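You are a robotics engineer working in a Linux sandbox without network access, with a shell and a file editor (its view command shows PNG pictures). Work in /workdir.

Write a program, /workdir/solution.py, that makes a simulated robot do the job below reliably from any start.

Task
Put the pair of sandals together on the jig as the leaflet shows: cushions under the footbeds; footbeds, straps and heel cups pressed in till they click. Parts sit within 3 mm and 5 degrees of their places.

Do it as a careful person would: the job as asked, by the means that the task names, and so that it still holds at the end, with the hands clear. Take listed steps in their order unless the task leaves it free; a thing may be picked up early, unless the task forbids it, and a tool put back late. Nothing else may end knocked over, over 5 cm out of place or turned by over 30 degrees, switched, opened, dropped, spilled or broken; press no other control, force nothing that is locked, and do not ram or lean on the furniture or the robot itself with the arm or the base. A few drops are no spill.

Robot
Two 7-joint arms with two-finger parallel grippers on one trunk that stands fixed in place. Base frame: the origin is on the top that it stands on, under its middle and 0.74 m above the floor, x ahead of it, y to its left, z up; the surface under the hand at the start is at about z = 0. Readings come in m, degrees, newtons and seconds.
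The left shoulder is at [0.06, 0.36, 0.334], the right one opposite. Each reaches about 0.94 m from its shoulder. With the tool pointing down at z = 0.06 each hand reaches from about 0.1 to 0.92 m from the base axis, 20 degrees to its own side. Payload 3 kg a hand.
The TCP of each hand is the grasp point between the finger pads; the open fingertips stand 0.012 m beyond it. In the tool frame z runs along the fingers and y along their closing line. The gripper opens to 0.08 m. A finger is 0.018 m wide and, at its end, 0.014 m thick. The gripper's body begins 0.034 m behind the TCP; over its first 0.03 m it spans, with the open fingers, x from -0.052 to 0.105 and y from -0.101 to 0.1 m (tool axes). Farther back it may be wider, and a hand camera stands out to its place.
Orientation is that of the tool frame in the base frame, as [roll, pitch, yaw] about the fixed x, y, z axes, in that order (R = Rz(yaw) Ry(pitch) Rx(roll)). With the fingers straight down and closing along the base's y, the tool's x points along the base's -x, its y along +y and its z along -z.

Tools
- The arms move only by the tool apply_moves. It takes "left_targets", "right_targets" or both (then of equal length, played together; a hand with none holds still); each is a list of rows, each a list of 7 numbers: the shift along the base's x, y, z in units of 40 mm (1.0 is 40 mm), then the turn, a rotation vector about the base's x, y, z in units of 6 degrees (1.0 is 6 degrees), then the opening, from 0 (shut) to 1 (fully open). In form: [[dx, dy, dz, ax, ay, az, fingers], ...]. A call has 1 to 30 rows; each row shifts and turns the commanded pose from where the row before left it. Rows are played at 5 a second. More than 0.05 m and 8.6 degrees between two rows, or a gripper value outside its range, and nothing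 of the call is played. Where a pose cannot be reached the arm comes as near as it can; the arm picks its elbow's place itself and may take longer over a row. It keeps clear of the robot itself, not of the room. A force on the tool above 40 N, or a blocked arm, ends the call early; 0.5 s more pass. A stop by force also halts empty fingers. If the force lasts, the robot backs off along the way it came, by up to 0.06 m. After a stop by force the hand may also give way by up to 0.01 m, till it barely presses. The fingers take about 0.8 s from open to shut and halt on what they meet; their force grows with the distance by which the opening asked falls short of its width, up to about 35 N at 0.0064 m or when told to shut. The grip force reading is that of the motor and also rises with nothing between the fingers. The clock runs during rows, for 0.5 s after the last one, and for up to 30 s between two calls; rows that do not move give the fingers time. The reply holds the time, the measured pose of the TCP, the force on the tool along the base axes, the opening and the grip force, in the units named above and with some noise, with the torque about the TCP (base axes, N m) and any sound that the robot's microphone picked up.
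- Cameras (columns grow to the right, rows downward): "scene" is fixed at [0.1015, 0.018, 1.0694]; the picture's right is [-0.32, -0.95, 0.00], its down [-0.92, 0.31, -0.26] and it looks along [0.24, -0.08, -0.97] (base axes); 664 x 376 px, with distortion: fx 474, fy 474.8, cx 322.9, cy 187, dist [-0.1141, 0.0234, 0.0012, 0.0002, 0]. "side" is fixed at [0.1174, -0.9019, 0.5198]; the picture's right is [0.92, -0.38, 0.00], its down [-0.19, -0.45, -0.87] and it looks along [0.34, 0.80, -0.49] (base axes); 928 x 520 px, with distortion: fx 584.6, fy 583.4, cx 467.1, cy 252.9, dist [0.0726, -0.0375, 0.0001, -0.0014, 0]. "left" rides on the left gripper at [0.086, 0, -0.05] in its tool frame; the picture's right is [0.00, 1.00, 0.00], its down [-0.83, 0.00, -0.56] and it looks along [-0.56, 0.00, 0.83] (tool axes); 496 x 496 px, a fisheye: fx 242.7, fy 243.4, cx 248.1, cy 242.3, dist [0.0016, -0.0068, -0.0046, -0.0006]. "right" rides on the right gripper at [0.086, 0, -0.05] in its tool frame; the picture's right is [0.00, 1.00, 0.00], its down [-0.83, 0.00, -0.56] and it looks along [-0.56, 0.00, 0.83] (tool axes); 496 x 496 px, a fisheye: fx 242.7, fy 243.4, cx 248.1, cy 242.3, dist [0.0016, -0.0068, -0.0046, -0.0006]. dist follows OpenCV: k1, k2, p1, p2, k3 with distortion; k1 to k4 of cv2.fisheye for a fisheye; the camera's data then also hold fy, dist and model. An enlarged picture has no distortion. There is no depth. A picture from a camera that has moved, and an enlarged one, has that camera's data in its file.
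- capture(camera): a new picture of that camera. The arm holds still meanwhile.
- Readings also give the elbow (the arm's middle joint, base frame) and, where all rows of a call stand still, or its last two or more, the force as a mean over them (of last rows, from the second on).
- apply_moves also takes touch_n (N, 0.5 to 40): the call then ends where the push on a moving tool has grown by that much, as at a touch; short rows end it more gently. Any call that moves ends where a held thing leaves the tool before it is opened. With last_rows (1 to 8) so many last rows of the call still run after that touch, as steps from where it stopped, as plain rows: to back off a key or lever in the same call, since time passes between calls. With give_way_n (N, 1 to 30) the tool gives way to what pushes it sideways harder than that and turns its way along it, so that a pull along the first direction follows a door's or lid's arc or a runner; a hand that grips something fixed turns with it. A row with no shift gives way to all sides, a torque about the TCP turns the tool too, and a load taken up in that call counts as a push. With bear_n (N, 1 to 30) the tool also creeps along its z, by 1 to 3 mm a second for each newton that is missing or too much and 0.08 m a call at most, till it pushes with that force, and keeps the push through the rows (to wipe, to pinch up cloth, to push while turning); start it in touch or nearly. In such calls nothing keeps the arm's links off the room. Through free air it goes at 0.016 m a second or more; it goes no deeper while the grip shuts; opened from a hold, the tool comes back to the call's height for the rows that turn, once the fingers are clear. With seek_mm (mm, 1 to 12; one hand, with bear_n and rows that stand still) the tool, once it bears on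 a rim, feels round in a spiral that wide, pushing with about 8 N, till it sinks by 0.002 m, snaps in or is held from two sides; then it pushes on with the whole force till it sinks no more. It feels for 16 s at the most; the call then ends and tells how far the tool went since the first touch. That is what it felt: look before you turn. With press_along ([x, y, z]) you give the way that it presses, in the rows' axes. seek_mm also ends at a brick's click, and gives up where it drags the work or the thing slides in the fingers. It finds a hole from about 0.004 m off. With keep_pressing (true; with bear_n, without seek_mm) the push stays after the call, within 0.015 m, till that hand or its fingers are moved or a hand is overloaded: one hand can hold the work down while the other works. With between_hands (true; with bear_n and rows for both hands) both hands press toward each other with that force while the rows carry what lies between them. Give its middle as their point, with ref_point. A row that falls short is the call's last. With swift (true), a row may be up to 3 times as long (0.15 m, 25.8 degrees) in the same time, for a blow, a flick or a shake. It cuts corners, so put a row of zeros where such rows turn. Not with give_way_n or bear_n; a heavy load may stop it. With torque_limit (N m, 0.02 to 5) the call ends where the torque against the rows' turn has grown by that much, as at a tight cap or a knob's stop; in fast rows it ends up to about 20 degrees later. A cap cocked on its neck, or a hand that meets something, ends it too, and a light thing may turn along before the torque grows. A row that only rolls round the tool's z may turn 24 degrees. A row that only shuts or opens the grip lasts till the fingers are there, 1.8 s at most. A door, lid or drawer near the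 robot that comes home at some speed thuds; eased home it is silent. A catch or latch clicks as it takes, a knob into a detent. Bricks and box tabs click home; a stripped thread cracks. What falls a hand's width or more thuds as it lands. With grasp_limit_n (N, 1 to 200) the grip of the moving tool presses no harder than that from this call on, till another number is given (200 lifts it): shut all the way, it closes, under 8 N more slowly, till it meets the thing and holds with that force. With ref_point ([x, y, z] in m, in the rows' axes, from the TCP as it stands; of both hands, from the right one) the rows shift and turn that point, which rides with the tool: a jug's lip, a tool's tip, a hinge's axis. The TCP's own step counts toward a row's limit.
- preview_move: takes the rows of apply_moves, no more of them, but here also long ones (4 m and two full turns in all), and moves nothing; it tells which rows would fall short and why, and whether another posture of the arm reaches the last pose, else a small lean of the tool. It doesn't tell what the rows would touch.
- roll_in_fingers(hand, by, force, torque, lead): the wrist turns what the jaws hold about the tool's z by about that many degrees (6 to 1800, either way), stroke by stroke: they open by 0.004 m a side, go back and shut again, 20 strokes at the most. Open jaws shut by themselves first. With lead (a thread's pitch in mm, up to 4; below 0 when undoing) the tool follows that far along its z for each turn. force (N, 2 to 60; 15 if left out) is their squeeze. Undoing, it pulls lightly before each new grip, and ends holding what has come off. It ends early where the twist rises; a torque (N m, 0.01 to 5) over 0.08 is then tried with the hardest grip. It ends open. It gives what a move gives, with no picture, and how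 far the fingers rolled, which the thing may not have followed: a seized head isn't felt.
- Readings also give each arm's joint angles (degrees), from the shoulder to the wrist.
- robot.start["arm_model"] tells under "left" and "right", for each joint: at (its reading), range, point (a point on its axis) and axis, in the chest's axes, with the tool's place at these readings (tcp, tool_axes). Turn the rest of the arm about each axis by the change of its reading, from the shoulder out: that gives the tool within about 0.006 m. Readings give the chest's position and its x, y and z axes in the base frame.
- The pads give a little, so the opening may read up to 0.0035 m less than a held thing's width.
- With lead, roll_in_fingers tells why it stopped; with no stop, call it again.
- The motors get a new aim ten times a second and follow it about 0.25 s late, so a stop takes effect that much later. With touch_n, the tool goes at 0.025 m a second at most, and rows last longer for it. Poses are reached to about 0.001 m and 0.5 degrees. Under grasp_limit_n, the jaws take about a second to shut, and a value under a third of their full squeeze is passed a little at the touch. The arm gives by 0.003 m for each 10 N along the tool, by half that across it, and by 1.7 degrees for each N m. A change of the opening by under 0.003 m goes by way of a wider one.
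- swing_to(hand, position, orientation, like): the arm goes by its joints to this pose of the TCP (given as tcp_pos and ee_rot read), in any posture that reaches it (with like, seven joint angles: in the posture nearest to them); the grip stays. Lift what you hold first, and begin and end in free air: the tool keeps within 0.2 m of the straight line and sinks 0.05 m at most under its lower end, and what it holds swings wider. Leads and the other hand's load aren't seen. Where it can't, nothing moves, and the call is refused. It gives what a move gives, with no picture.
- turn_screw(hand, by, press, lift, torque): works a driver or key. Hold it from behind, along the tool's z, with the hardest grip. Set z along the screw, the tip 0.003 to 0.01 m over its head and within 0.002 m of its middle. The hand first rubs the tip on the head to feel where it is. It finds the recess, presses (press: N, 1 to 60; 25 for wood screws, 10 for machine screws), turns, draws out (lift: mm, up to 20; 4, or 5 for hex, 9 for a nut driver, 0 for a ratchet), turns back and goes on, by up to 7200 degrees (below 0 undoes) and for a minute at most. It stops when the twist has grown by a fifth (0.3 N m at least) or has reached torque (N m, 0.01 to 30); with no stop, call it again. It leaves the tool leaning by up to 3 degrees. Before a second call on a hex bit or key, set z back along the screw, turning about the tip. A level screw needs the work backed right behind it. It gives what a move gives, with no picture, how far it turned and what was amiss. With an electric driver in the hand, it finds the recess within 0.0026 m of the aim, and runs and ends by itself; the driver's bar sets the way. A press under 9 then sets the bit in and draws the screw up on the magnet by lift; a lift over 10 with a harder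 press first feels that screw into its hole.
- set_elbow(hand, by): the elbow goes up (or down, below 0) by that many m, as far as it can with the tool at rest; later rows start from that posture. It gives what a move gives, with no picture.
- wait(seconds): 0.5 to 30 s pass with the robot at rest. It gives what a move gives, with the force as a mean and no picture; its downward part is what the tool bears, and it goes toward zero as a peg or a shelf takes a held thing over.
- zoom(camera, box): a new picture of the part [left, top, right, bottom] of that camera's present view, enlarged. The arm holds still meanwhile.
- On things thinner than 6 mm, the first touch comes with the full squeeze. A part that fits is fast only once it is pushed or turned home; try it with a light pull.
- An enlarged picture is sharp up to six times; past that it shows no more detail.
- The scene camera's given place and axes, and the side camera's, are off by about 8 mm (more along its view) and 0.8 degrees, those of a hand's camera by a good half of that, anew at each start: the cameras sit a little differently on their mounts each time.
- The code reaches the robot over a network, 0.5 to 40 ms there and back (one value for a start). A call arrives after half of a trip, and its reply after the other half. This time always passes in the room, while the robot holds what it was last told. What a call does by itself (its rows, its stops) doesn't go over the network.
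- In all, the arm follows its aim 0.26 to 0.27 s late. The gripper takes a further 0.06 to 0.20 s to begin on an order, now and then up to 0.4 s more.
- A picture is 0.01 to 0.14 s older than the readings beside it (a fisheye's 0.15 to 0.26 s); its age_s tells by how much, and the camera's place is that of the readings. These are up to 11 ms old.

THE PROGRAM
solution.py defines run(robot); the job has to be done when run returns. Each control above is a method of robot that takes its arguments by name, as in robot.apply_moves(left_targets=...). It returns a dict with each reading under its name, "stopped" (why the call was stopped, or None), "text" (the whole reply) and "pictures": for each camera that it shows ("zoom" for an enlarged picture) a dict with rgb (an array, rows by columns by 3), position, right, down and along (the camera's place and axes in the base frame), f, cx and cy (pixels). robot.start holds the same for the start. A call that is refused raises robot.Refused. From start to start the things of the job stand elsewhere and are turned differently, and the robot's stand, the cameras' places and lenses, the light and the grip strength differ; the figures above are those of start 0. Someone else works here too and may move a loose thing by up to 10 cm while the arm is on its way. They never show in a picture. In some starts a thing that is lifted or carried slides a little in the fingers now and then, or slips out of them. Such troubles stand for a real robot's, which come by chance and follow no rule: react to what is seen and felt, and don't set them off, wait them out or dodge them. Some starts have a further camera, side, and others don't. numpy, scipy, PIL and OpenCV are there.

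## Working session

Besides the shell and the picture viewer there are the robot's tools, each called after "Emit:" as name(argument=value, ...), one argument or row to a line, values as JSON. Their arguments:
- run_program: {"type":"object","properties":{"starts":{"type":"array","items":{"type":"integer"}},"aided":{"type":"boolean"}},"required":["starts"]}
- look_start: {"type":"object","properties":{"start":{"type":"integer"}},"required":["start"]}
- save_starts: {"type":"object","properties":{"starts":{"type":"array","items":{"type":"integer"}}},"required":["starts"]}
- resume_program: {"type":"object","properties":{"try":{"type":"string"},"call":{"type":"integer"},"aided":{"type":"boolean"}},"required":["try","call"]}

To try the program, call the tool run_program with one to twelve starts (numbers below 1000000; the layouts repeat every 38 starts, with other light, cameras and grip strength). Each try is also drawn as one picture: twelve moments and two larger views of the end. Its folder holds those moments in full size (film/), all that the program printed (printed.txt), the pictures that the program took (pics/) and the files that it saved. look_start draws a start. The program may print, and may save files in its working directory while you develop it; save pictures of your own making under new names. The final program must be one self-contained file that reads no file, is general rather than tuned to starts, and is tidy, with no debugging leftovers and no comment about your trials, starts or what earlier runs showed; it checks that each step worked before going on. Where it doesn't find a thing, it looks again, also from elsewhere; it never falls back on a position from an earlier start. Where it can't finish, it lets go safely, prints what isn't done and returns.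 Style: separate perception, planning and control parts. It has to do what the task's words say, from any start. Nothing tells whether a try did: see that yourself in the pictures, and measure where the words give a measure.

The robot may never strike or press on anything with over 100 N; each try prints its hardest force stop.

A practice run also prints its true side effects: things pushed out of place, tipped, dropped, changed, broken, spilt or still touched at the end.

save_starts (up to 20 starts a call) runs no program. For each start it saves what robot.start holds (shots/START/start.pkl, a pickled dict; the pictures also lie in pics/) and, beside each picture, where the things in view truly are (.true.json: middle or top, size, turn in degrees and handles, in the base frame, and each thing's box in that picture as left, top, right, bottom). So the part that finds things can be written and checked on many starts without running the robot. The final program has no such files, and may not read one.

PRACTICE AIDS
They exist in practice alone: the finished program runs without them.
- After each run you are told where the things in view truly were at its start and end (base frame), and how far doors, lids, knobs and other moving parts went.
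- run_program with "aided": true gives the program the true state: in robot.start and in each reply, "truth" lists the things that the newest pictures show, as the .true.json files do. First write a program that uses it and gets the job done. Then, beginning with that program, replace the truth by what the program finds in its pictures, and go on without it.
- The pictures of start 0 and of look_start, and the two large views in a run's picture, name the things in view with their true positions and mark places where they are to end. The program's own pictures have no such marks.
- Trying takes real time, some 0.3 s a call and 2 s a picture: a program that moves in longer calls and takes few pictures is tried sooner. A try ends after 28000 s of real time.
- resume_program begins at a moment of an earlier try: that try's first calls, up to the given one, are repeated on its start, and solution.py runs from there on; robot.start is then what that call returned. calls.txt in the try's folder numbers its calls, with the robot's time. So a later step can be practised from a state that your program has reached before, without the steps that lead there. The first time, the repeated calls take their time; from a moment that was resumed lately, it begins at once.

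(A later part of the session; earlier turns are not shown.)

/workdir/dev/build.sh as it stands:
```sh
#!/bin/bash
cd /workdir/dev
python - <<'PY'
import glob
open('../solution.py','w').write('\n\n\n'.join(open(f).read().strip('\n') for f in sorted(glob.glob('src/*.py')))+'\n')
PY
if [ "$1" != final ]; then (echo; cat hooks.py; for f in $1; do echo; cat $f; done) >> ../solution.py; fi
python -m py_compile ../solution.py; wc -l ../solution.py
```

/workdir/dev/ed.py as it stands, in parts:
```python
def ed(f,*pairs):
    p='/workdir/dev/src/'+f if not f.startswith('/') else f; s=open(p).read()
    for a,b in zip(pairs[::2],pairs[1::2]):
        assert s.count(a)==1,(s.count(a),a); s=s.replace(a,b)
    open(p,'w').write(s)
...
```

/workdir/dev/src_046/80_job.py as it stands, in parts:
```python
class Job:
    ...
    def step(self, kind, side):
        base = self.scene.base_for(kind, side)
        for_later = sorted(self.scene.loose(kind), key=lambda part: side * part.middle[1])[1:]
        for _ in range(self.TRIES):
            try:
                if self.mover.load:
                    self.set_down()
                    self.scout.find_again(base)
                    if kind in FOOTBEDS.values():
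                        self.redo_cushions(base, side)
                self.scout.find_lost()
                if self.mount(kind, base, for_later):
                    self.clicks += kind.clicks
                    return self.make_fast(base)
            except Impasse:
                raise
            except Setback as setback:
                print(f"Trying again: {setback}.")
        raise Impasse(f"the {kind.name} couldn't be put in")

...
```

```bash
cd /workdir/dev && cat src/20_view.py src/24_search.py src/26_stereo.py
```

```text
# ======================================================================================================================
# Perception
# ======================================================================================================================


class Eye:
    """What has been learnt about a hand's camera: the error of its mount, in the tool frame, and its colour cast."""

    def __init__(self):
        self.correction = np.eye(4)
        self.cast = np.zeros(2)


def sample(image, pixels):
    """An image's values at an array of pixel positions."""
    flat = np.ascontiguousarray(pixels, np.float32).reshape(-1, 2)
    rows = np.resize(flat, (len(flat) // 1000 + 1, 1000, 2))
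    values = cv2.remap(image, rows, None, cv2.INTER_LINEAR, borderMode=cv2.BORDER_REPLICATE)
    return values.reshape((-1,) + image.shape[2:])[:len(flat)].reshape(pixels.shape[:-1] + image.shape[2:])


def blurred(image, sigma):
    return cv2.GaussianBlur(image, (0, 0), sigma)


class View:
    """A picture from a hand's camera, with the hand's pose and opening."""
    MIXING = np.float32([(1, -1, 0), (0, -1, 1), (0.3, 0.45, 0.25)])

    def __init__(self, picture, eye, tool, opening):
        axes = Rotation.from_matrix(np.transpose([picture["right"], picture["down"], picture["along"]])).as_matrix()
        self.mount = inverse(tool) @ frame(picture["position"], axes)
        self.eye, self.tool, self.opening = eye, tool, opening
        self.focal = np.array([picture["f"], picture.get("fy", picture["f"])])
        self.centre = np.array([picture["cx"], picture["cy"]])
        self.distortion = picture.get("dist")
        self.rgb = np.asarray(picture["rgb"])
        self.size = np.array(self.rgb.shape[1::-1])

    @property
    def pose(self):
        return self.tool @ self.eye.correction @ self.mount

    @cached_property
    def colours(self):
        """For each pixel log(red / green), log(blue / green) and the log of its brightness."""
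        return np.log(self.rgb + np.float32(10)) @ self.MIXING.T

    @cached_property
    def background(self):
        brightness = self.colours[::8, ::8, 2]
        return np.percentile(brightness[brightness >= min(np.log(20), brightness.max())], 60)

    def likeness(self, colour, pixels=None):
        """From 0 to 1, how much all or some pixels look like a colour, allowing for channels that are burnt out."""
        rgb = self.rgb if pixels is None else sample(self.rgb, pixels)
        mean = np.float32(colour.mean) + np.float32([*self.eye.cast, self.background])
        logs, tint = np.log(rgb + np.float32(10)), np.float32([mean[0], 0, mean[1]])
        burnt = (rgb > 248).any(-1)
        levels = logs[burnt] - tint
        logs[burnt] += (rgb[burnt] > 248) * np.minimum(levels.max(-1, keepdims=True) - levels, 0.3)
        misfit = (logs @ self.MIXING.T - mean) / np.float32(colour.spread)
        return 1 / (1 + (dot(misfit, misfit) / 3) ** 3)

    def project(self, points):
        local = carry(inverse(self.pose), points)
        if self.distortion is None:
            scale = 1 / np.maximum(local[..., 2], 1e-4)
        else:
            radius = length(local[..., :2]) + 1e-9
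            angle = np.minimum(np.arctan2(radius, local[..., 2]), 1.5)
            scale = angle * np.polyval([*self.distortion[::-1], 1], angle ** 2) / radius
        return local[..., :2] * scale[..., None] * self.focal + self.centre

    def pixel_size(self, point):
        """The length that one pixel covers at a point."""
        across = unit(np.cross(point - self.pose[:3, 3], self.pose[:3, 1]))
        return MM / length(self.project(point + MM * across) - self.project(point))

    def shows(self, points, margin=MM):
        """Which points are in the picture and not behind the hand."""
        pixels = self.project(points)
        shown = ((pixels > 3) & (pixels < self.size - 4)).all(-1)
        shown &= unit(points - self.pose[:3, 3]) @ self.pose[:3, 2] > np.cos(64 * DEG)
        start, lens = carry(inverse(self.tool), points[shown]), (self.eye.correction @ self.mount)[:3, 3]
        spans = [crossing(start, lens, low - margin, high + margin)
                 for low, high in hand_boxes(self.opening) if high[0] < lens[0] / 2]
        shown[shown] = np.all([enter >= leave for enter, leave in spans], axis=0)
        return shown

    def cover(self, points, gaps):
        """The pixels that some points cover, with gaps of so many pixels between them filled."""
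        mask = np.zeros(self.rgb.shape[:2], np.uint8)
        mask.T[tuple(self.project(points[self.shows(points)]).astype(int).T)] = 1
        return cv2.erode(cv2.dilate(mask, np.ones((gaps + 2,) * 2)), np.ones((gaps,) * 2)) > 0

    def sees(self, points, things):
        """Which points it shows, and not behind one of the things."""
        seen = self.shows(points)
        seen[seen] = in_sight(points[seen], self.pose[:3, 3], things)
        return seen


def in_sight(points, lens, things):
    """Which points none of the things hides from a lens."""
    seen = np.ones(len(points), bool)
    for thing in things:
        shape, inward = thing.kind.shape, inverse(thing.pose)
        start, end = carry(inward, points), carry(inward, lens)
        enter, leave = crossing(start, end, *shape.bounds)
        near = seen & (enter < leave)
        if near.any():
            shares = np.linspace(enter[near], leave[near], 30)[..., None]
            seen[near] = ~shape.contains(start[near] + shares * (end - start[near])).any(0)
    return seen


def colour_cast(views):
    """The colour cast of a camera, from the commonest colour of the table under it."""
    found = []
    for view in views:
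        ground = lattice(np.arange(0.05, 0.65, 0.01), view.pose[1, 3] + np.arange(-0.4, 0.4, 0.01), [0])
        pixels = view.project(ground[view.shows(ground)])
        colours = sample(view.colours, pixels)
        lit = (sample(view.rgb, pixels).max(-1) < 245) & (colours[:, 2] > np.percentile(colours[:, 2], 20))
        found.append(colours[lit, :2] - TABLE.mean[:2])
    casts = np.concatenate(found)
    tried = casts[::len(casts) // 400 + 1]
    near = length(casts - tried[:, None]) < 0.025
    return casts[near[(near.sum(1) * np.exp(-dot(tried, tried) / 0.2 ** 2)).argmax()]].mean(0)


class Search:
    """Finds poses in which a kind of part agrees roughly with a picture, within an area."""
    STEP, CELL = 4 * MM, 40 * MM
    SHIFTS = lattice(*[np.arange(STEP - CELL, CELL, 2 * STEP) / 2] * 2, [0])

    def __init__(self, view, kind, middle, size=(0, 0)):
        self.view, self.kind = view, kind
        counts = np.maximum(1, np.round(np.divide(size, self.CELL)))
        self.cells = middle * (1, 1, 0) + self.CELL * lattice(*[np.arange(n) - (n - 1) / 2 for n in counts], [0])
        pixel = view.pixel_size(middle)
        sigma = max(1, 2.5 * MM / pixel)
        dx, dy = self.slopes(view.colours, max(0.6, sigma / 3))
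        energy = dot(dx, dx) + dot(dy, dy) + 0.08 ** 2
        ridges = blurred(np.dstack([dot(dx, dx) - dot(dy, dy), 2 * dot(dx, dy)]) / energy[..., None], 0.7 * sigma)
        likeness = view.likeness(kind.colour)
        self.features = np.dstack([ridges, *self.slopes(likeness, sigma)])
        self.likeness = cv2.dilate(blurred(likeness, 0.4 * sigma), np.ones((int(8 * MM / pixel) | 1,) * 2, np.uint8))

    @staticmethod
    def slopes(image, sigma):
        """An image's slopes along its rows and columns, such that a step of one gives one."""
        image, scale = blurred(image, sigma), np.hypot(sigma, 0.7) * np.sqrt(2 * np.pi) / 8
        return [cv2.Sobel(image, -1, *order, scale=scale) for order in ((1, 0), (0, 1))]

    def proposals(self, stances, count=12):
        """The best scores and poses that come from turning and shifting some poses about the table."""
        view, shape = self.view, self.kind.shape
        core, found = shape.core[::len(shape.core) // 25 + 1], []
        for stance in stances:
            period = 2 * np.pi / (self.kind.turns if abs(stance[2, 2]) > 0.999 else 1)
            yaws = np.linspace(0, period, int(period * shape.radius / (8 * MM)) + 1, endpoint=False)
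            poses = np.array([frame(rotation=rotation) @ stance for rotation in turn(2, yaws)])
            cores = core @ poses[:, :3, :3].transpose(0, 2, 1) + poses[:, None, :3, 3]
            for cell in self.cells[view.shows(self.cells + cores.mean((0, 1)))]:
                middle = cell + cores.mean((0, 1))
                moves = view.project(middle + self.SHIFTS) - view.project(middle)
                if sample(self.likeness, view.project(middle) + moves * 2.2).max() < 0.4:
                    continue
                tints = sample(self.likeness, view.project(cell + cores)[:, None] + moves[3::7, None]).mean(-1).max(1)
                chosen = np.argsort(-tints)[:min(24, (tints > max(0.45, 0.8 * tints.max())).sum())]
                for pose in frame(cell) @ poses[chosen]:
                    scores = self.scores(pose, moves)
                    found.append((scores.max(), frame(self.SHIFTS[scores.argmax()]) @ pose))
        return distinct(self.kind, found, count)

    def scores(self, pose, moves):
        """For each move of a model in the picture, how well edges and the border of its colour follow its own."""
        lens, shape = self.view.pose[:3, 3], self.kind.shape
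        points, along, outward, styles, outline = facing_edges(shape, pose, lens, 3 if len(shape.edges) > 300 else 2)
        across = np.cross(along, unit(points - lens))
        sizes = length(across)
        across *= np.sign(dot(across, outward) + 1e-9)[:, None]
        pixels, ahead, outside = self.view.project(np.array([points, points + MM * along, points + MM * across]))
        normals = unit(ahead - pixels)[:, ::-1] * (1, -1)
        x, y = normals.T * np.sign(dot(normals, outside - pixels))
        border = sizes * outline * (styles == TINTED)
        weights = np.c_[np.c_[x * x - y * y, 2 * x * y] * (sizes / sizes.sum())[:, None],
                        np.c_[-x, -y] * (border / border.sum())[:, None]]
        return sample(self.features, pixels + moves[:, None]).reshape(len(moves), -1) @ np.float32(weights.ravel())

    def matches(self, others, loose):
        """The best few proposals for a part that rests on the table, each fitted closely."""
        poses = [pose for _, pose in self.proposals(rests(self.kind), 6)]
        return [align([self.view], Thing(self.kind, pose), others, loose, 5 * MM) for pose in poses]


def distinct(kind, found, count):
    """The best of some pairs of a score and a pose, no two alike."""
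    kept = []
    for score, pose in sorted(found, key=lambda entry: -entry[0])[:15 * count]:
        if not any(np.all(np.less(deviation(kind, pose, other), (12 * MM, 20 * DEG))) for _, other in kept):
            kept.append((score, pose))
        if len(kept) == count:
            break
    return kept


def free_matches(views, kind, place, others):
    """Close fits of a part that lies in any way about a place, from pictures that show it from several sides."""
    searches, found = [Search(view, kind, place, [min(0.08, 2 * kind.shape.radius)] * 2) for view in views], []
    for lead in searches:
        for _, pose in lead.proposals(attitudes(kind, place[2]), 25):
            middle = carry(pose, kind.shape.middle)
            shifts = np.outer(np.arange(-0.045, 0.045, 0.003), unit(middle - lead.view.pose[:3, 3]))
            scores = sum(search.scores(pose, search.view.project(middle + shifts) - search.view.project(middle))
                         for search in searches)
            found.append((scores.max(), frame(shifts[scores.argmax()]) @ pose))

    def fitted(poses):
        return [align(views, Thing(kind, pose), others, play(6, 6, 6, 12, 12, 12), 7 * MM) for pose in poses]

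    matches, middle = fitted(pose for _, pose in distinct(kind, found, 12)), frame(kind.shape.middle)
    for best in sorted(matches, key=lambda match: -match.edges)[:1]:
        matches += fitted(best.pose @ middle @ frame(rotation=turn(axis, angle * DEG)) @ inverse(middle)
                          for axis, angle in product(range(3), (-14, 14, 180)))
    return matches


def strays(view, kind, scene, middle):
    """Places about a middle where a picture shows a kind's colour that nothing known explains, the best first."""
    likeness = view.likeness(kind.colour)
    for thing in scene.things:
        covered = view.cover(thing.skin, 13)
        likeness[covered] *= 1 - view.likeness(thing.kind.colour)[covered]
    likeness[view.cover(scene.obstacles, 55)] *= 0.2
    cell, steps = 3 * MM, np.arange(-90, 91)
    ground = middle * (1, 1, 0) + cell * lattice(steps, steps, [0])
    places = ground + np.outer(12 * MM - Terrain(scene.skins()).headroom(ground, 6 * MM).clip(-0.05), Z)
    weights = view.shows(places) * np.where(cKDTree(scene.bare).query(ground)[0] < 12 * MM, 1, 0.35)
    seen = (weights * sample(likeness, view.project(places))).reshape(len(steps), -1)
    spread = 0.5 * kind.shape.radius / cell
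    lumps = (blurred(seen, spread) - blurred(seen, 2.5 * spread)).ravel() / (1 + length(ground - middle) / 0.3)
    return spread_out(places[np.argsort(-lumps)[:(lumps > 0.01).sum()]], 1.5 * kind.shape.radius, 4)




def relief(views):
    """Points on all that stands up from the table, from pictures taken a few centimetres apart.

    The pictures are laid on level planes, one height after the other; a point lies where they agree best.
    """
    lens, fine = views[0].pose[:3, 3], 8
    xs, ys = np.arange(-0.16, 1.3, 0.016), lens[1] + np.arange(-0.32, 0.32, 0.016)
    ground = lattice(xs, ys, [0]).reshape(len(xs), len(ys), 3)
    heights = lens[2] - 1 / np.linspace(1 / (lens[2] + 0.02), 1 / (lens[2] - 0.32), 150)

    def refined(grid):
        return cv2.resize(np.float32(grid), None, fx=fine, fy=fine)

    images = [blurred(view.colours[..., 2], 0.6) for view in views]
    images = [image - blurred(image, 2.5) for image in images]
    costs = []
    for height in heights:
        plane = lens + (ground - lens) * (1 - height / lens[2])
        first, *rest = [cv2.remap(image, refined(view.project(plane)), None, cv2.INTER_LINEAR)
                        for view, image in zip(views, images)]
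        costs.append(blurred(sum(np.abs(first - other) for other in rest), 2)[::2, ::2] / len(rest))
    costs, ground = np.array(costs) + 0.003, refined(ground)[::2, ::2]
    height, least = np.float32(heights)[costs.argmin(0)], costs.min(0)
    texture = np.abs(sample(images[0], views[0].project(ground)))
    sure = (least < 0.45 * np.median(costs[::5], axis=0)) & (least < 0.7 * costs[heights < 0.008].min(0))
    sure &= (texture > 0.8 * blurred(texture, 1.5)) & (np.abs(height - cv2.medianBlur(height, 5)) < 0.006)
    points = lens + (ground[sure] - lens) * (1 - height[sure, None] / lens[2])
    points = points[np.all([view.shows(points, 4 * MM) for view in views], axis=0)]
    return points[cKDTree(points).query_ball_point(points, 0.014, return_length=True) > 7]


def standing(points):
    """Drops specks that hang in the air."""
    if not len(points):
        return points
    cells = ((points - points.min(0)) / 0.015).astype(int)
    filled = np.zeros(cells.max(0) + 1, bool)
    filled[tuple(cells.T)] = True
    lumps = label(filled, np.ones((3, 3, 3)))[0][tuple(cells.T)]
    sizes = np.bincount(lumps)
    return points[((sizes > 250) | (np.bincount(lumps, points[:, 2] < 0.07) > sizes / 3))[lumps]]


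def back_wall(points):
    """The wall behind the table, in its whole width and height: at the farthest tall things, or else close by."""
    tall = points[(points[:, 2] > 0.1) & (points[:, 0] > 0.5), 0]
    x = max(0.68, np.percentile(tall, 85) - 0.01) if len(tall) > 100 else 0.68
    return lattice(x + np.arange(0, 0.1, 0.004), np.arange(-1.15, 1.15, 0.004), [2.0])


def bare_table(view, obstacles):
    """Points at which a picture shows the table itself."""
    ground = lattice(np.arange(0.1, 0.66, 0.005), view.pose[1, 3] + np.arange(-0.2, 0.2, 0.005), [0])
    likeness = view.likeness(TABLE) * ~view.cover(obstacles, 15)
    return ground[view.shows(ground) & (sample(likeness, view.project(ground)) > 0.4)]
```

```bash
cd /workdir/dev && cat src/45_plan.py
```

```text
PARKED = DEG * np.array([0, -25, 0, 100, 0, 105, 0])
# A stop of the hand: the tool's pose, how far the fingers may open there, how far above it the swings begin and end,
# the postures for that upper pose with their costs, and a cost for how cramped and how hidden it is.
Stop = namedtuple("Stop", "tool opening lift postures costs cost")
# A transfer of a part, held by one of its holds, from where it lies to a goal pose.
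Transfer = namedtuple("Transfer", "cost hand part hold pick goal")
# A pose in which a part is let go over the origin, and the one in which it then comes to rest.
Landing = namedtuple("Landing", "cost pose rest")
# The same at a place of the table or at a seat, with the hand's stop there.
Berth = namedtuple("Berth", "cost stop pose rest")


def other_hand(hand):
    return HANDS[hand == HANDS[0]]


def cheapest(options):
    return min(filter(None, options), key=lambda option: option.cost, default=None)


def history(part, transfers):
    """Those of some transfers that were tried with a part, or with one of its kind where it lies now."""
    near = part.kind.shape.radius + 0.02
    return [old for old in transfers
            if old.part is part or old.part.kind is part.kind and length(old.pick.tool[:3, 3] - part.middle) < near]


def repetition(transfer, failed):
    """A cost for taking or putting a part as in transfers that failed."""
    def alike(a, b):
        return length(difference(a, b)[1]) < 0.2

    return sum(3 * (old.hand == transfer.hand and alike(old.pick.tool, transfer.pick.tool))
               + 2 * alike(old.goal, transfer.goal) + (old.hold.point is transfer.hold.point)
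               for old in history(transfer.part, failed))


def joined(cost, hand, part, hold, pick, place, goal, failed):
    """The transfer between two stops, with those postures favoured at the first from which the second is near."""
    costs = pick.costs + (place.costs + 0.5 * travel(pick.postures[:, None], place.postures)).min(1)
    transfer = Transfer(cost + pick.cost + place.cost, hand, part, hold, pick._replace(costs=costs), goal)
    return transfer._replace(cost=transfer.cost + costs.min() + repetition(transfer, failed))


def in_fingers(tool, part, hold):
    """A part's pose in the tool frame once the fingers have closed on it, which centres it and squares it up."""
    pose = inverse(tool) @ part.pose
    point, axis = carry(pose, np.multiply(hold.point, MM)), pose[:3, :3] @ hold.axis
    squaring = unit(np.cross(axis, Y)) * np.arctan(length(np.cross(axis, Y)) / (axis[1] + 1e-12))
    return nudge([*point * (1, 0, 1), *squaring]) @ frame(-point) @ pose


def askew(part, hold, shares):
    """Grasps in which the fingers come in askew or off centre, so that they shift the part as they close.

    Each row of shares, from -1 to 1, tells how far a grasp departs from the hold in each way. Gives their costs,
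    by how much they miss what the pads can do, their closing lines, the openings that they need and the tool's poses.
    """
    is_round, can_slide = part.kind.turns == ROUND, part.sparse_skin[:, 2].min() < 10 * MM
    limits = (58 * DEG, 25 * DEG * (not is_round), min(20 * DEG, 5 / hold.width), (35 - hold.width / 2) * can_slide,
              hold.width / 3 * is_round, (14 - hold.rise) / 2, np.pi)
    tilt, skew, roll, sweep, ahead, rise, side = (limits * shares).T
    rise, gape = rise + (14 + hold.rise) / 2, np.abs([sweep, skew, roll]).T @ (2, 18, 22)
    axes = turn(2, side) @ hold.axis if is_round else np.outer(np.where(side > 0, 1, -1), hold.axis)
    axis = axes @ part.pose[:3, :3].T
    down = unit(axis * axis[:, 2:] - Z)
    level = np.stack([np.cross(axis, down), axis, down], -1) @ turn(2, skew) @ turn(0, roll)
    tools = np.tile(frame(carry(part.pose, np.multiply(hold.point, MM))), (len(shares), 1, 1))
    tools[:, :3, 3] += MM * dot(level, np.c_[ahead, sweep, -rise][:, None])
    tools[:, :3, :3] = level @ turn(1, tilt)
    upper_pad = rise - sweep * np.sin(roll) + hold.width / 2 * np.abs(np.sin(roll))
    off_tip = upper_pad * np.cos(tilt) - ahead * np.sin(tilt) - 12.4
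    off_flank = np.abs(upper_pad * np.sin(tilt) + ahead * np.cos(tilt)) - 9
    misses = [off_tip, off_flank, hold.width + gape - 73, 20 * (np.abs(axis[:, 2]) - 0.7)]
    costs = hold.cost + np.abs([skew, roll, sweep, ahead, rise, (off_tip + 2).clip(0)]).T @ (5, 8, 0.1, 0.5, 0.3, 1)
    return costs, np.clip(misses, 0, None).sum(0), axes, (hold.width + gape) * MM, tools


def overhangs(part, tool, opening, leeway):
    """Whether a hand that rises from a pose would catch on a part."""
    skin = carry(inverse(tool), part.skin[::2])
    boxes = hand_boxes(opening) + [[leeway], [-leeway]]
    boxes[:len(PALM_BOXES), 1, 2] += max(0, 2.5 * MM - 1.5 * leeway)
    return any(np.less(*crossing(skin, skin - 0.2 * tool[2, :3], *box)).any() for box in boxes[::-1])


def landings(kind, in_hand):
    """Ways to let go of a held part on the table, so that it lies in one of its rests or tips into it from a lean."""
    for index, rest in enumerate(rests(kind)):
        axis = unit(np.cross(Z, rest[:3, :3] @ in_hand[2, :3]))
        rotations = Rotation.from_rotvec(np.outer(np.arange(100) * DEG, axis)).as_matrix() @ rest[:3, :3]
        heights = ((kind.shape.centroid - kind.shape.edges[:, 0]) @ rotations[:, 2].T).max(0)
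        crest = np.argmax(np.append(heights, 0) < np.maximum.accumulate(np.append(heights, 0)) - 0.05 * MM)
        for degrees in range(int(0.55 * crest) + 1):
            pose = resting(kind, rotations[degrees])
            tool = pose @ inverse(in_hand)
            palm, hand = (carry(tool, skin)[:, 2].min() for skin in (PALM_SKIN, Pilot.HAND_SKIN))
            fall = max(0, 4 * MM - palm, 1.5 * MM - hand)
            if fall < (2 if kind.undersides else 5) * MM and lean(tool) > np.pi - Planner.STEEPEST:
                yield Landing(20 * bool(index) + 6 * degrees / crest + 2 * (1 + tool[2, 2]), raised(pose, fall), rest)
                break


class Planner:
    """Plans where a hand takes, puts and looks at things, with the other arm parked and some things left out."""
    TILTS = DEG * np.array([0, 14, -14, 23, -23, 28, -28, 32, -32, 40, -40, 46, -46, 50, -50, 54, -54, 58, -58])
    SPARES = ((14 * MM, 0), (10 * MM, 0.3), (7 * MM, 1.5))
    STEEPEST = 66 * DEG
    PALM_CORNERS, FINGER_CORNERS = (np.concatenate([box_skin(*box, 0.045) for box in boxes])
                                    for boxes in (PALM_BOXES, FINGER_BOXES))

    def __init__(self, chains, scene, *left_out):
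        self.chains, self.scene, self.things = chains, scene, scene.others(*left_out)
        self.terrain = Terrain(scene.points(*left_out))
        self.pilots = {hand: Pilot(chains[hand], self.terrain, chains[other_hand(hand)], PARKED) for hand in HANDS}
        self.foot_gap, self._entries = self.pilots[HANDS[0]].foot_gap, {}

    def room(self, tool, part, hold, leeway=0):
        """The opening with which the hand fits around a part, and a cost for how tight that is, or None."""
        palm, width, leeway = carry(tool, PALM_SKIN), hold.width * MM, leeway + 0.7 * MM * bool(hold.gape)
        if lean(tool) < np.pi - self.STEEPEST or self.terrain.headroom(palm, 4 * MM).min() < 2.5 * MM - leeway:
            return None
        foot_gap = self.foot_gap(carry(tool, Pilot.HAND_SKIN)).min()
        for spare, cost in self.SPARES if foot_gap > MM - 3 * leeway else ():
            opening = min(width + hold.gape * MM + spare, WIDEST)
            fingers = carry(tool, np.concatenate([*map(finger_skin, np.linspace(width + 5 * MM, opening, 3))]))
            is_clear = self.terrain.headroom(fingers, 2 * MM).min() > MM - leeway
            if is_clear and not overhangs(part, tool, opening, leeway):
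                tight = [self.terrain.headroom(palm, margin * MM).min() < 4 * MM for margin in (8, 12, 18)]
                return opening, cost + 0.5 * sum(tight) + 4 * max(0, 1 - foot_gap / (8 * MM))
        return None

    def stop(self, hand, tool, part, hold, leeway=0):
        """How a hand gets to a pose at which it holds a part; None where it can't."""
        room = self.room(tool, part, hold, leeway)
        if room is None:
            return None
        skin, hand_skin = part.sparse_skin, carry(tool, Pilot.HAND_SKIN)
        depth = max(skin[:, 2].max() - hand_skin[:, 2].min(),
                    -self.terrain.headroom(np.r_[skin, hand_skin], 18 * MM).min())
        lift = np.clip(depth + 26 * MM, 0.05, 0.14)
        key = (hand, *np.round(tool[:3, 3] / 0.004), *np.round(tool[:3, :2].ravel(), 1))
        if key not in self._entries:
            self._entries[key] = self.pilots[hand].entry(tool, raised(tool, lift))
        postures, costs = self._entries[key]
        if not len(postures):
            return None
        hidden = 1 - in_sight(skin + 15 * MM * Z, carry(tool, CAMERA_MOUNT[:3, 3]) + 15 * MM * Z, self.things).mean()
        return Stop(tool, room[0], lift, postures, costs, room[1] + 2 * hidden)

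    def grasps(self, part, holds):
        """Ways to take a part, the easiest first: a cost, the hold and the tool poses that fit, from the deepest on."""
        bearings = turn(2, 2 * np.pi * np.arange(ROUND) / ROUND)
        options = [(hold.cost + 4.5 * abs(tilt), hold, tilt) for hold in holds for tilt in self.TILTS]
        for cost, hold, tilt in sorted(options, key=lambda option: option[0]):
            point = carry(part.pose, np.multiply(hold.point, MM))
            rises = MM * np.arange(hold.rise, min(11.6 / np.cos(tilt), 9 / abs(np.sin(tilt) + 1e-9)), 0.7)
            axes = bearings @ hold.axis if part.kind.turns == ROUND else [hold.axis, -hold.axis]
            for axis in axes @ part.pose[:3, :3].T:
                if abs(axis[2]) < 0.7:
                    down = unit(axis * axis[2] - Z)
                    rotation = np.transpose([np.cross(axis, down), axis, down]) @ turn(1, tilt)
                    tools = [frame(point - rise * down, rotation) for rise in rises]
                    yield cost + 2 * abs(axis[2]), hold, filter(partial(self.room, part=part, hold=hold), tools)

    def awkward_grasps(self, part):
        """Grasps for a part in a tight corner, found by varying its holds at random till the hand has room."""
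        random, found = np.random.default_rng(0), []
        for hold in part.kind.holds:
            shares, least = random.uniform(-1, 1, (1200 // len(part.kind.holds), 7)), np.inf
            for spread in np.geomspace(0.5, 0.02, 100):
                steps = random.normal(0, spread, shares.shape) * (random.random(shares.shape) < 0.5)
                trials = np.clip(shares + steps, -1, 1)
                rating = self.rate_askew(*askew(part, hold, trials))
                shares, least = np.where((rating < least)[:, None], trials, shares), np.minimum(rating, least)
            for cost, off_pad, axis, opening, tool in zip(*askew(part, hold, shares)):
                varied = hold._replace(axis=axis, gape=opening / MM - hold.width)
                if not off_pad and (room := self.room(tool, part, varied)):
                    found.append((cost + room[1] + 3 * (1 + tool[2, 2]), varied, [tool]))
        return sorted(found, key=lambda grasp: grasp[0])[:200]

    def rate_askew(self, costs, off_pad, _, openings, tools):
        """A cost for each of many grasps, made up mostly of by how much the hand lacks room."""
        finger = self.FINGER_CORNERS + Y * (openings[:, None, None] + 8 * MM) / 2
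        for points, beside, above in ((self.PALM_CORNERS, 8, 2.6), (np.hstack([finger, finger * (1, -1, 1)]), 2, 0.5)):
            points = points @ tools[:, :3, :3].transpose(0, 2, 1) + tools[:, None, :3, 3]
            gaps = np.array([self.terrain.headroom(points, beside * MM) / MM - above, self.foot_gap(points) / MM - 1])
            least = gaps.min(2)
            costs = costs + (4 * (-least).clip(0) + 0.3 * (4 - least).clip(0)).sum(0) + (gaps < 0).sum((0, 2))
        return costs + 10 * off_pad

    def to_seat(self, part, seat, failed):
        """The easiest transfer of a part to its seat, unlike those that failed; None if there is none."""
        best, kind = None, part.kind
        goals = [Thing(kind, pose) for pose in twins(kind, raised(seat, kind.drop * MM))]
        moves = [goal.pose @ inverse(part.pose) for goal in goals]
        for cost, hold, tools in self.grasps(part, [hold for hold in kind.holds if hold.cost < FLIMSY]):
            if best and cost + 1.5 > best.cost:
                continue
            tool = next((tool for tool in tools
                         if any(self.room(move @ tool, goal, hold) for move, goal in zip(moves, goals))), None)
            for hand in HANDS if tool is not None else ():
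                pick = self.stop(hand, tool, part, hold)
                if pick is None or (best and cost + pick.cost + pick.costs.min() + 1 > best.cost):
                    continue
                for move, goal in zip(moves, goals):
                    if place := self.stop(hand, move @ tool, goal, hold):
                        slant = 3 * (1 + place.tool[2, 2])
                        best = cheapest([best, joined(cost + slant, hand, part, hold, pick, place, goal.pose, failed)])
        return best

    def seating(self, hand, load, goal):
        """How a hand puts a part, as it now sits in the fingers, at a goal pose or one that looks the same, or None."""
        for pose in twins(load.part.kind, goal):
            above = Thing(load.part.kind, raised(pose, 2 * MM))
            if stop := self.stop(hand, above.pose @ inverse(load.pose), above, load.hold, leeway=MM):
                return Berth(stop.cost, stop, pose, raised(pose, -above.kind.drop * MM))
        return None

    def pressing(self, hand, part):
        """How a hand sets its shut fingertips on a part's crown; None where it can't."""
        for rotation in turn(2, [0, np.pi]) @ DOWN:
            tool = part.pose @ frame(np.multiply(part.kind.crown, MM) + FINGERTIP * Z, rotation)
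            postures, costs = self.pilots[hand].entry(tool, raised(tool, 0.08))
            if len(postures):
                return Stop(tool, 0, 0.08, postures, costs, 0)
        return None

    def jogging(self, hand, part, seat):
        """How a hand sets its fingers around a seat, one of them beside where a part hangs on its rim, or None."""
        above, aside = Thing(part.kind, raised(seat, part.kind.drop * MM)), unit((part.middle - seat[:3, 3])[:2])
        stops = (self.stop(hand, tool, above, hold) for _, hold, tools in self.grasps(above, part.kind.holds[:1])
                 for tool in islice(tools, 1) if abs(tool[:2, 1] @ aside) > 0.75)
        return cheapest(islice(filter(None, stops), 6))

    def relay(self, part, failed):
        """The easiest transfer of a part to a free place elsewhere, upright if that can be; None if there is none."""
        usual = self.grasps(part, part.kind.holds) if len(history(part, failed)) % 4 < 3 else ()
        return self.relay_by(usual, part, failed) or self.relay_by(self.awkward_grasps(part), part, failed)

    def relay_by(self, grasps, part, failed):
        options = []
        for cost, hold, tools in grasps:
            for tool in islice(tools, 1):
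                if landing := cheapest(landings(part.kind, in_fingers(tool, part, hold))):
                    options.append((cost + landing.cost, hold, tool))
        best, spots = None, [spot for spot in self.free_spots if length(spot - part.middle) > 0.13]
        for (cost, hold, tool), hand in product(sorted(options, key=lambda option: option[0]), HANDS):
            if best and cost + 1.5 > best.cost:
                break
            pick, in_hand = self.stop(hand, tool, part, hold), in_fingers(tool, part, hold)
            if pick and (berth := self.berth(hand, part.kind, hold, in_hand, spots, pick.postures)):
                best = cheapest([best, joined(cost, hand, part, hold, pick, berth.stop, berth.pose, failed)])
        return best

    @cached_property
    def bare(self):
        return cKDTree(self.scene.bare)

    @cached_property
    def free_spots(self):
        """Some spots of bare table, those first that are well clear of all else, near the jig and in easy reach."""
        jig = self.scene.all_of(JIG)[0].middle
        spots = lattice(np.arange(0.16, 0.62, 0.02), jig[1] + np.arange(-0.5, 0.5, 0.02), [0])
        spots = spots[(self.bare.query(spots)[0] < 5 * MM) & (self.terrain.headroom(spots, 0.03) == 0)]
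        strain = np.min([np.abs(length((spots - chain.shoulder)[:, :2]) - 0.48) + 0.3 * length(jig - chain.shoulder)
                         for chain in self.chains.values()], axis=0)
        crowd = sum(np.sqrt(-self.terrain.headroom(spots, margin).clip(-0.3)) for margin in (0.06, 0.09, 0.12, 0.18))
        return spread_out(spots[np.argsort(strain + 0.3 * length(spots - jig) + 0.5 * crowd)], 0.05, 20)

    def berth(self, hand, kind, hold, in_hand, spots, postures, seat=None):
        """How a hand, coming from some postures, can let go of a part at the first of some spots that will do, or None.

        If it can be, the part is turned so that it can be taken from there to a seat.
        """
        for landing, spot in product(sorted(landings(kind, in_hand), key=lambda option: option.cost), spots):
            options = []
            for place in [frame(spot, rotation) for rotation in turn(2, np.arange(12) * 30 * DEG)]:
                pose, rest = place @ landing.pose, place @ landing.rest
                shadow = Thing(kind, rest).sparse_skin * (1, 1, 0)
                bare = self.bare.query(shadow + 15 * MM * unit(shadow - spot))[0] < 8 * MM
                if bare.mean() > 0.95 and self.terrain.headroom(shadow, 18 * MM).min() == 0:
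                    if stop := self.stop(hand, pose @ inverse(in_hand), Thing(kind, pose), hold):
                        costs = stop.costs + 0.5 * travel(postures[:, None], stop.postures)
                        options.append(Berth(stop.cost + costs.min(), stop, pose, rest))
            for option in sorted(options, key=lambda option: option.cost):
                if seat is None or self.to_seat(Thing(kind, option.rest), seat, ()):
                    return option
            if options:
                return cheapest(options)
        return None

    def clearance(self, part, failed):
        """A relay of a loose neighbour that keeps the hands from a part; None if that wouldn't help."""
        def distance(other):
            return cKDTree(other.sparse_skin).query(part.middle)[0]

        neighbours = sorted((other for other in self.scene.loose(*KINDS) if other is not part), key=distance)[:4]
        for count in range(1, len(neighbours) + 1):
            if Planner(self.chains, self.scene, part, *neighbours[:count]).relay(part, ()):
                relays = (Planner(self.chains, self.scene, other).relay(other, failed)
                          for other in neighbours[count - 1::-1])
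                return next(filter(None, relays), None)
        return None

    def outlook(self, hand, point, distance, earlier=()):
        """Postures, with their costs, from which a hand's camera sees a point, unlike the earlier tool poses."""
        def traits(tool):
            lens = carry(tool, CAMERA_MOUNT[:3, 3])
            return np.r_[tool[:3, 0], 2 * unit(point - lens) @ tool[:3, :3], 2 * unit(point - lens)]

        options, pilot, known = [], self.pilots[hand], [traits(tool) for tool in earlier]
        for bearing, slant, yaw, pitch in DEG * lattice(range(0, 360, 45), (10, 25, 38), range(0, 360, 45), (0, 25)):
            sight, rotation = turn(2, bearing) @ turn(1, slant) @ Z, turn(2, yaw) @ DOWN @ turn(1, pitch)
            tool = frame(point + distance * sight - rotation @ CAMERA_MOUNT[:3, 3], rotation)
            aside, below, _ = -sight @ rotation @ CAMERA_MOUNT[:3, :3]
            if np.hypot(aside, below + 0.2) < 0.36:
                novelty = min((length(traits(tool) - other) for other in known), default=0)
                options.append((abs(slant - 25 * DEG) + 0.3 * pitch - novelty, tool, sight))
        found = []
        for cost, tool, sight in sorted(options, key=lambda option: option[0]):
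            ray = point + np.linspace(0.1, distance, 12)[:, None] * sight
            if min(self.terrain.headroom(carry(tool, Pilot.HAND_SKIN), 0.03).min() - 0.03,
                   self.terrain.headroom(ray, 18 * MM).min()) > 0:
                postures, costs = pilot.rated_postures(tool)
                if len(postures) and pilot.foot_gap(ray * (1, 1, 0)).min() > -0.04:
                    found.append((postures, costs + 3 * cost))
            if len(found) == 6:
                break
        return tuple(map(np.concatenate, zip(*found))) or (np.zeros((0, 7)), np.zeros(0))

    def station(self, hand, y):
        """Postures, with their costs, from which a hand's camera looks down on a strip of the table."""
        rotation = turn(2, -np.sign(self.pilots[hand].chain.shoulder[1]) * 90 * DEG) @ DOWN @ turn(1, 20 * DEG)
        return self.pilots[hand].rated_postures(frame((0.42, y, 0.5) - rotation @ CAMERA_MOUNT[:3, 3], rotation))
```

```bash
cd /workdir/dev && python - <<'E'
from ed import *
ed('80_job.py',"""    except Setback as setback:
        print(f"Giving up: {setback}.")
""","""    except Exception as trouble:
        print(f"Giving up: {trouble}.")
""")
import glob
d=sorted({int(f.split('start')[1])%38 for f in glob.glob('/workdir/runs/04[23]_*')}); print(d,[i for i in range(38) if i not in d])
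E
./build.sh final; python -m pyflakes ../solution.py 2>&1 | head; awk 'length>120' ../solution.py | wc -l; du -sh ../runs; df -h /workdir | tail -1
```

```text
[1, 2, 6, 7, 8, 15, 16, 17, 18, 19, 20, 21, 22, 23, 24, 25, 26, 27, 28, 29, 30, 33, 35, 36] [0, 3, 4, 5, 9, 10, 11, 12, 13, 14, 31, 32, 34, 37]
2337 ../solution.py
python3.13: No module named pyflakes
0
9.4G	../runs
/dev/vda        252G   12G   71G  14% /
```

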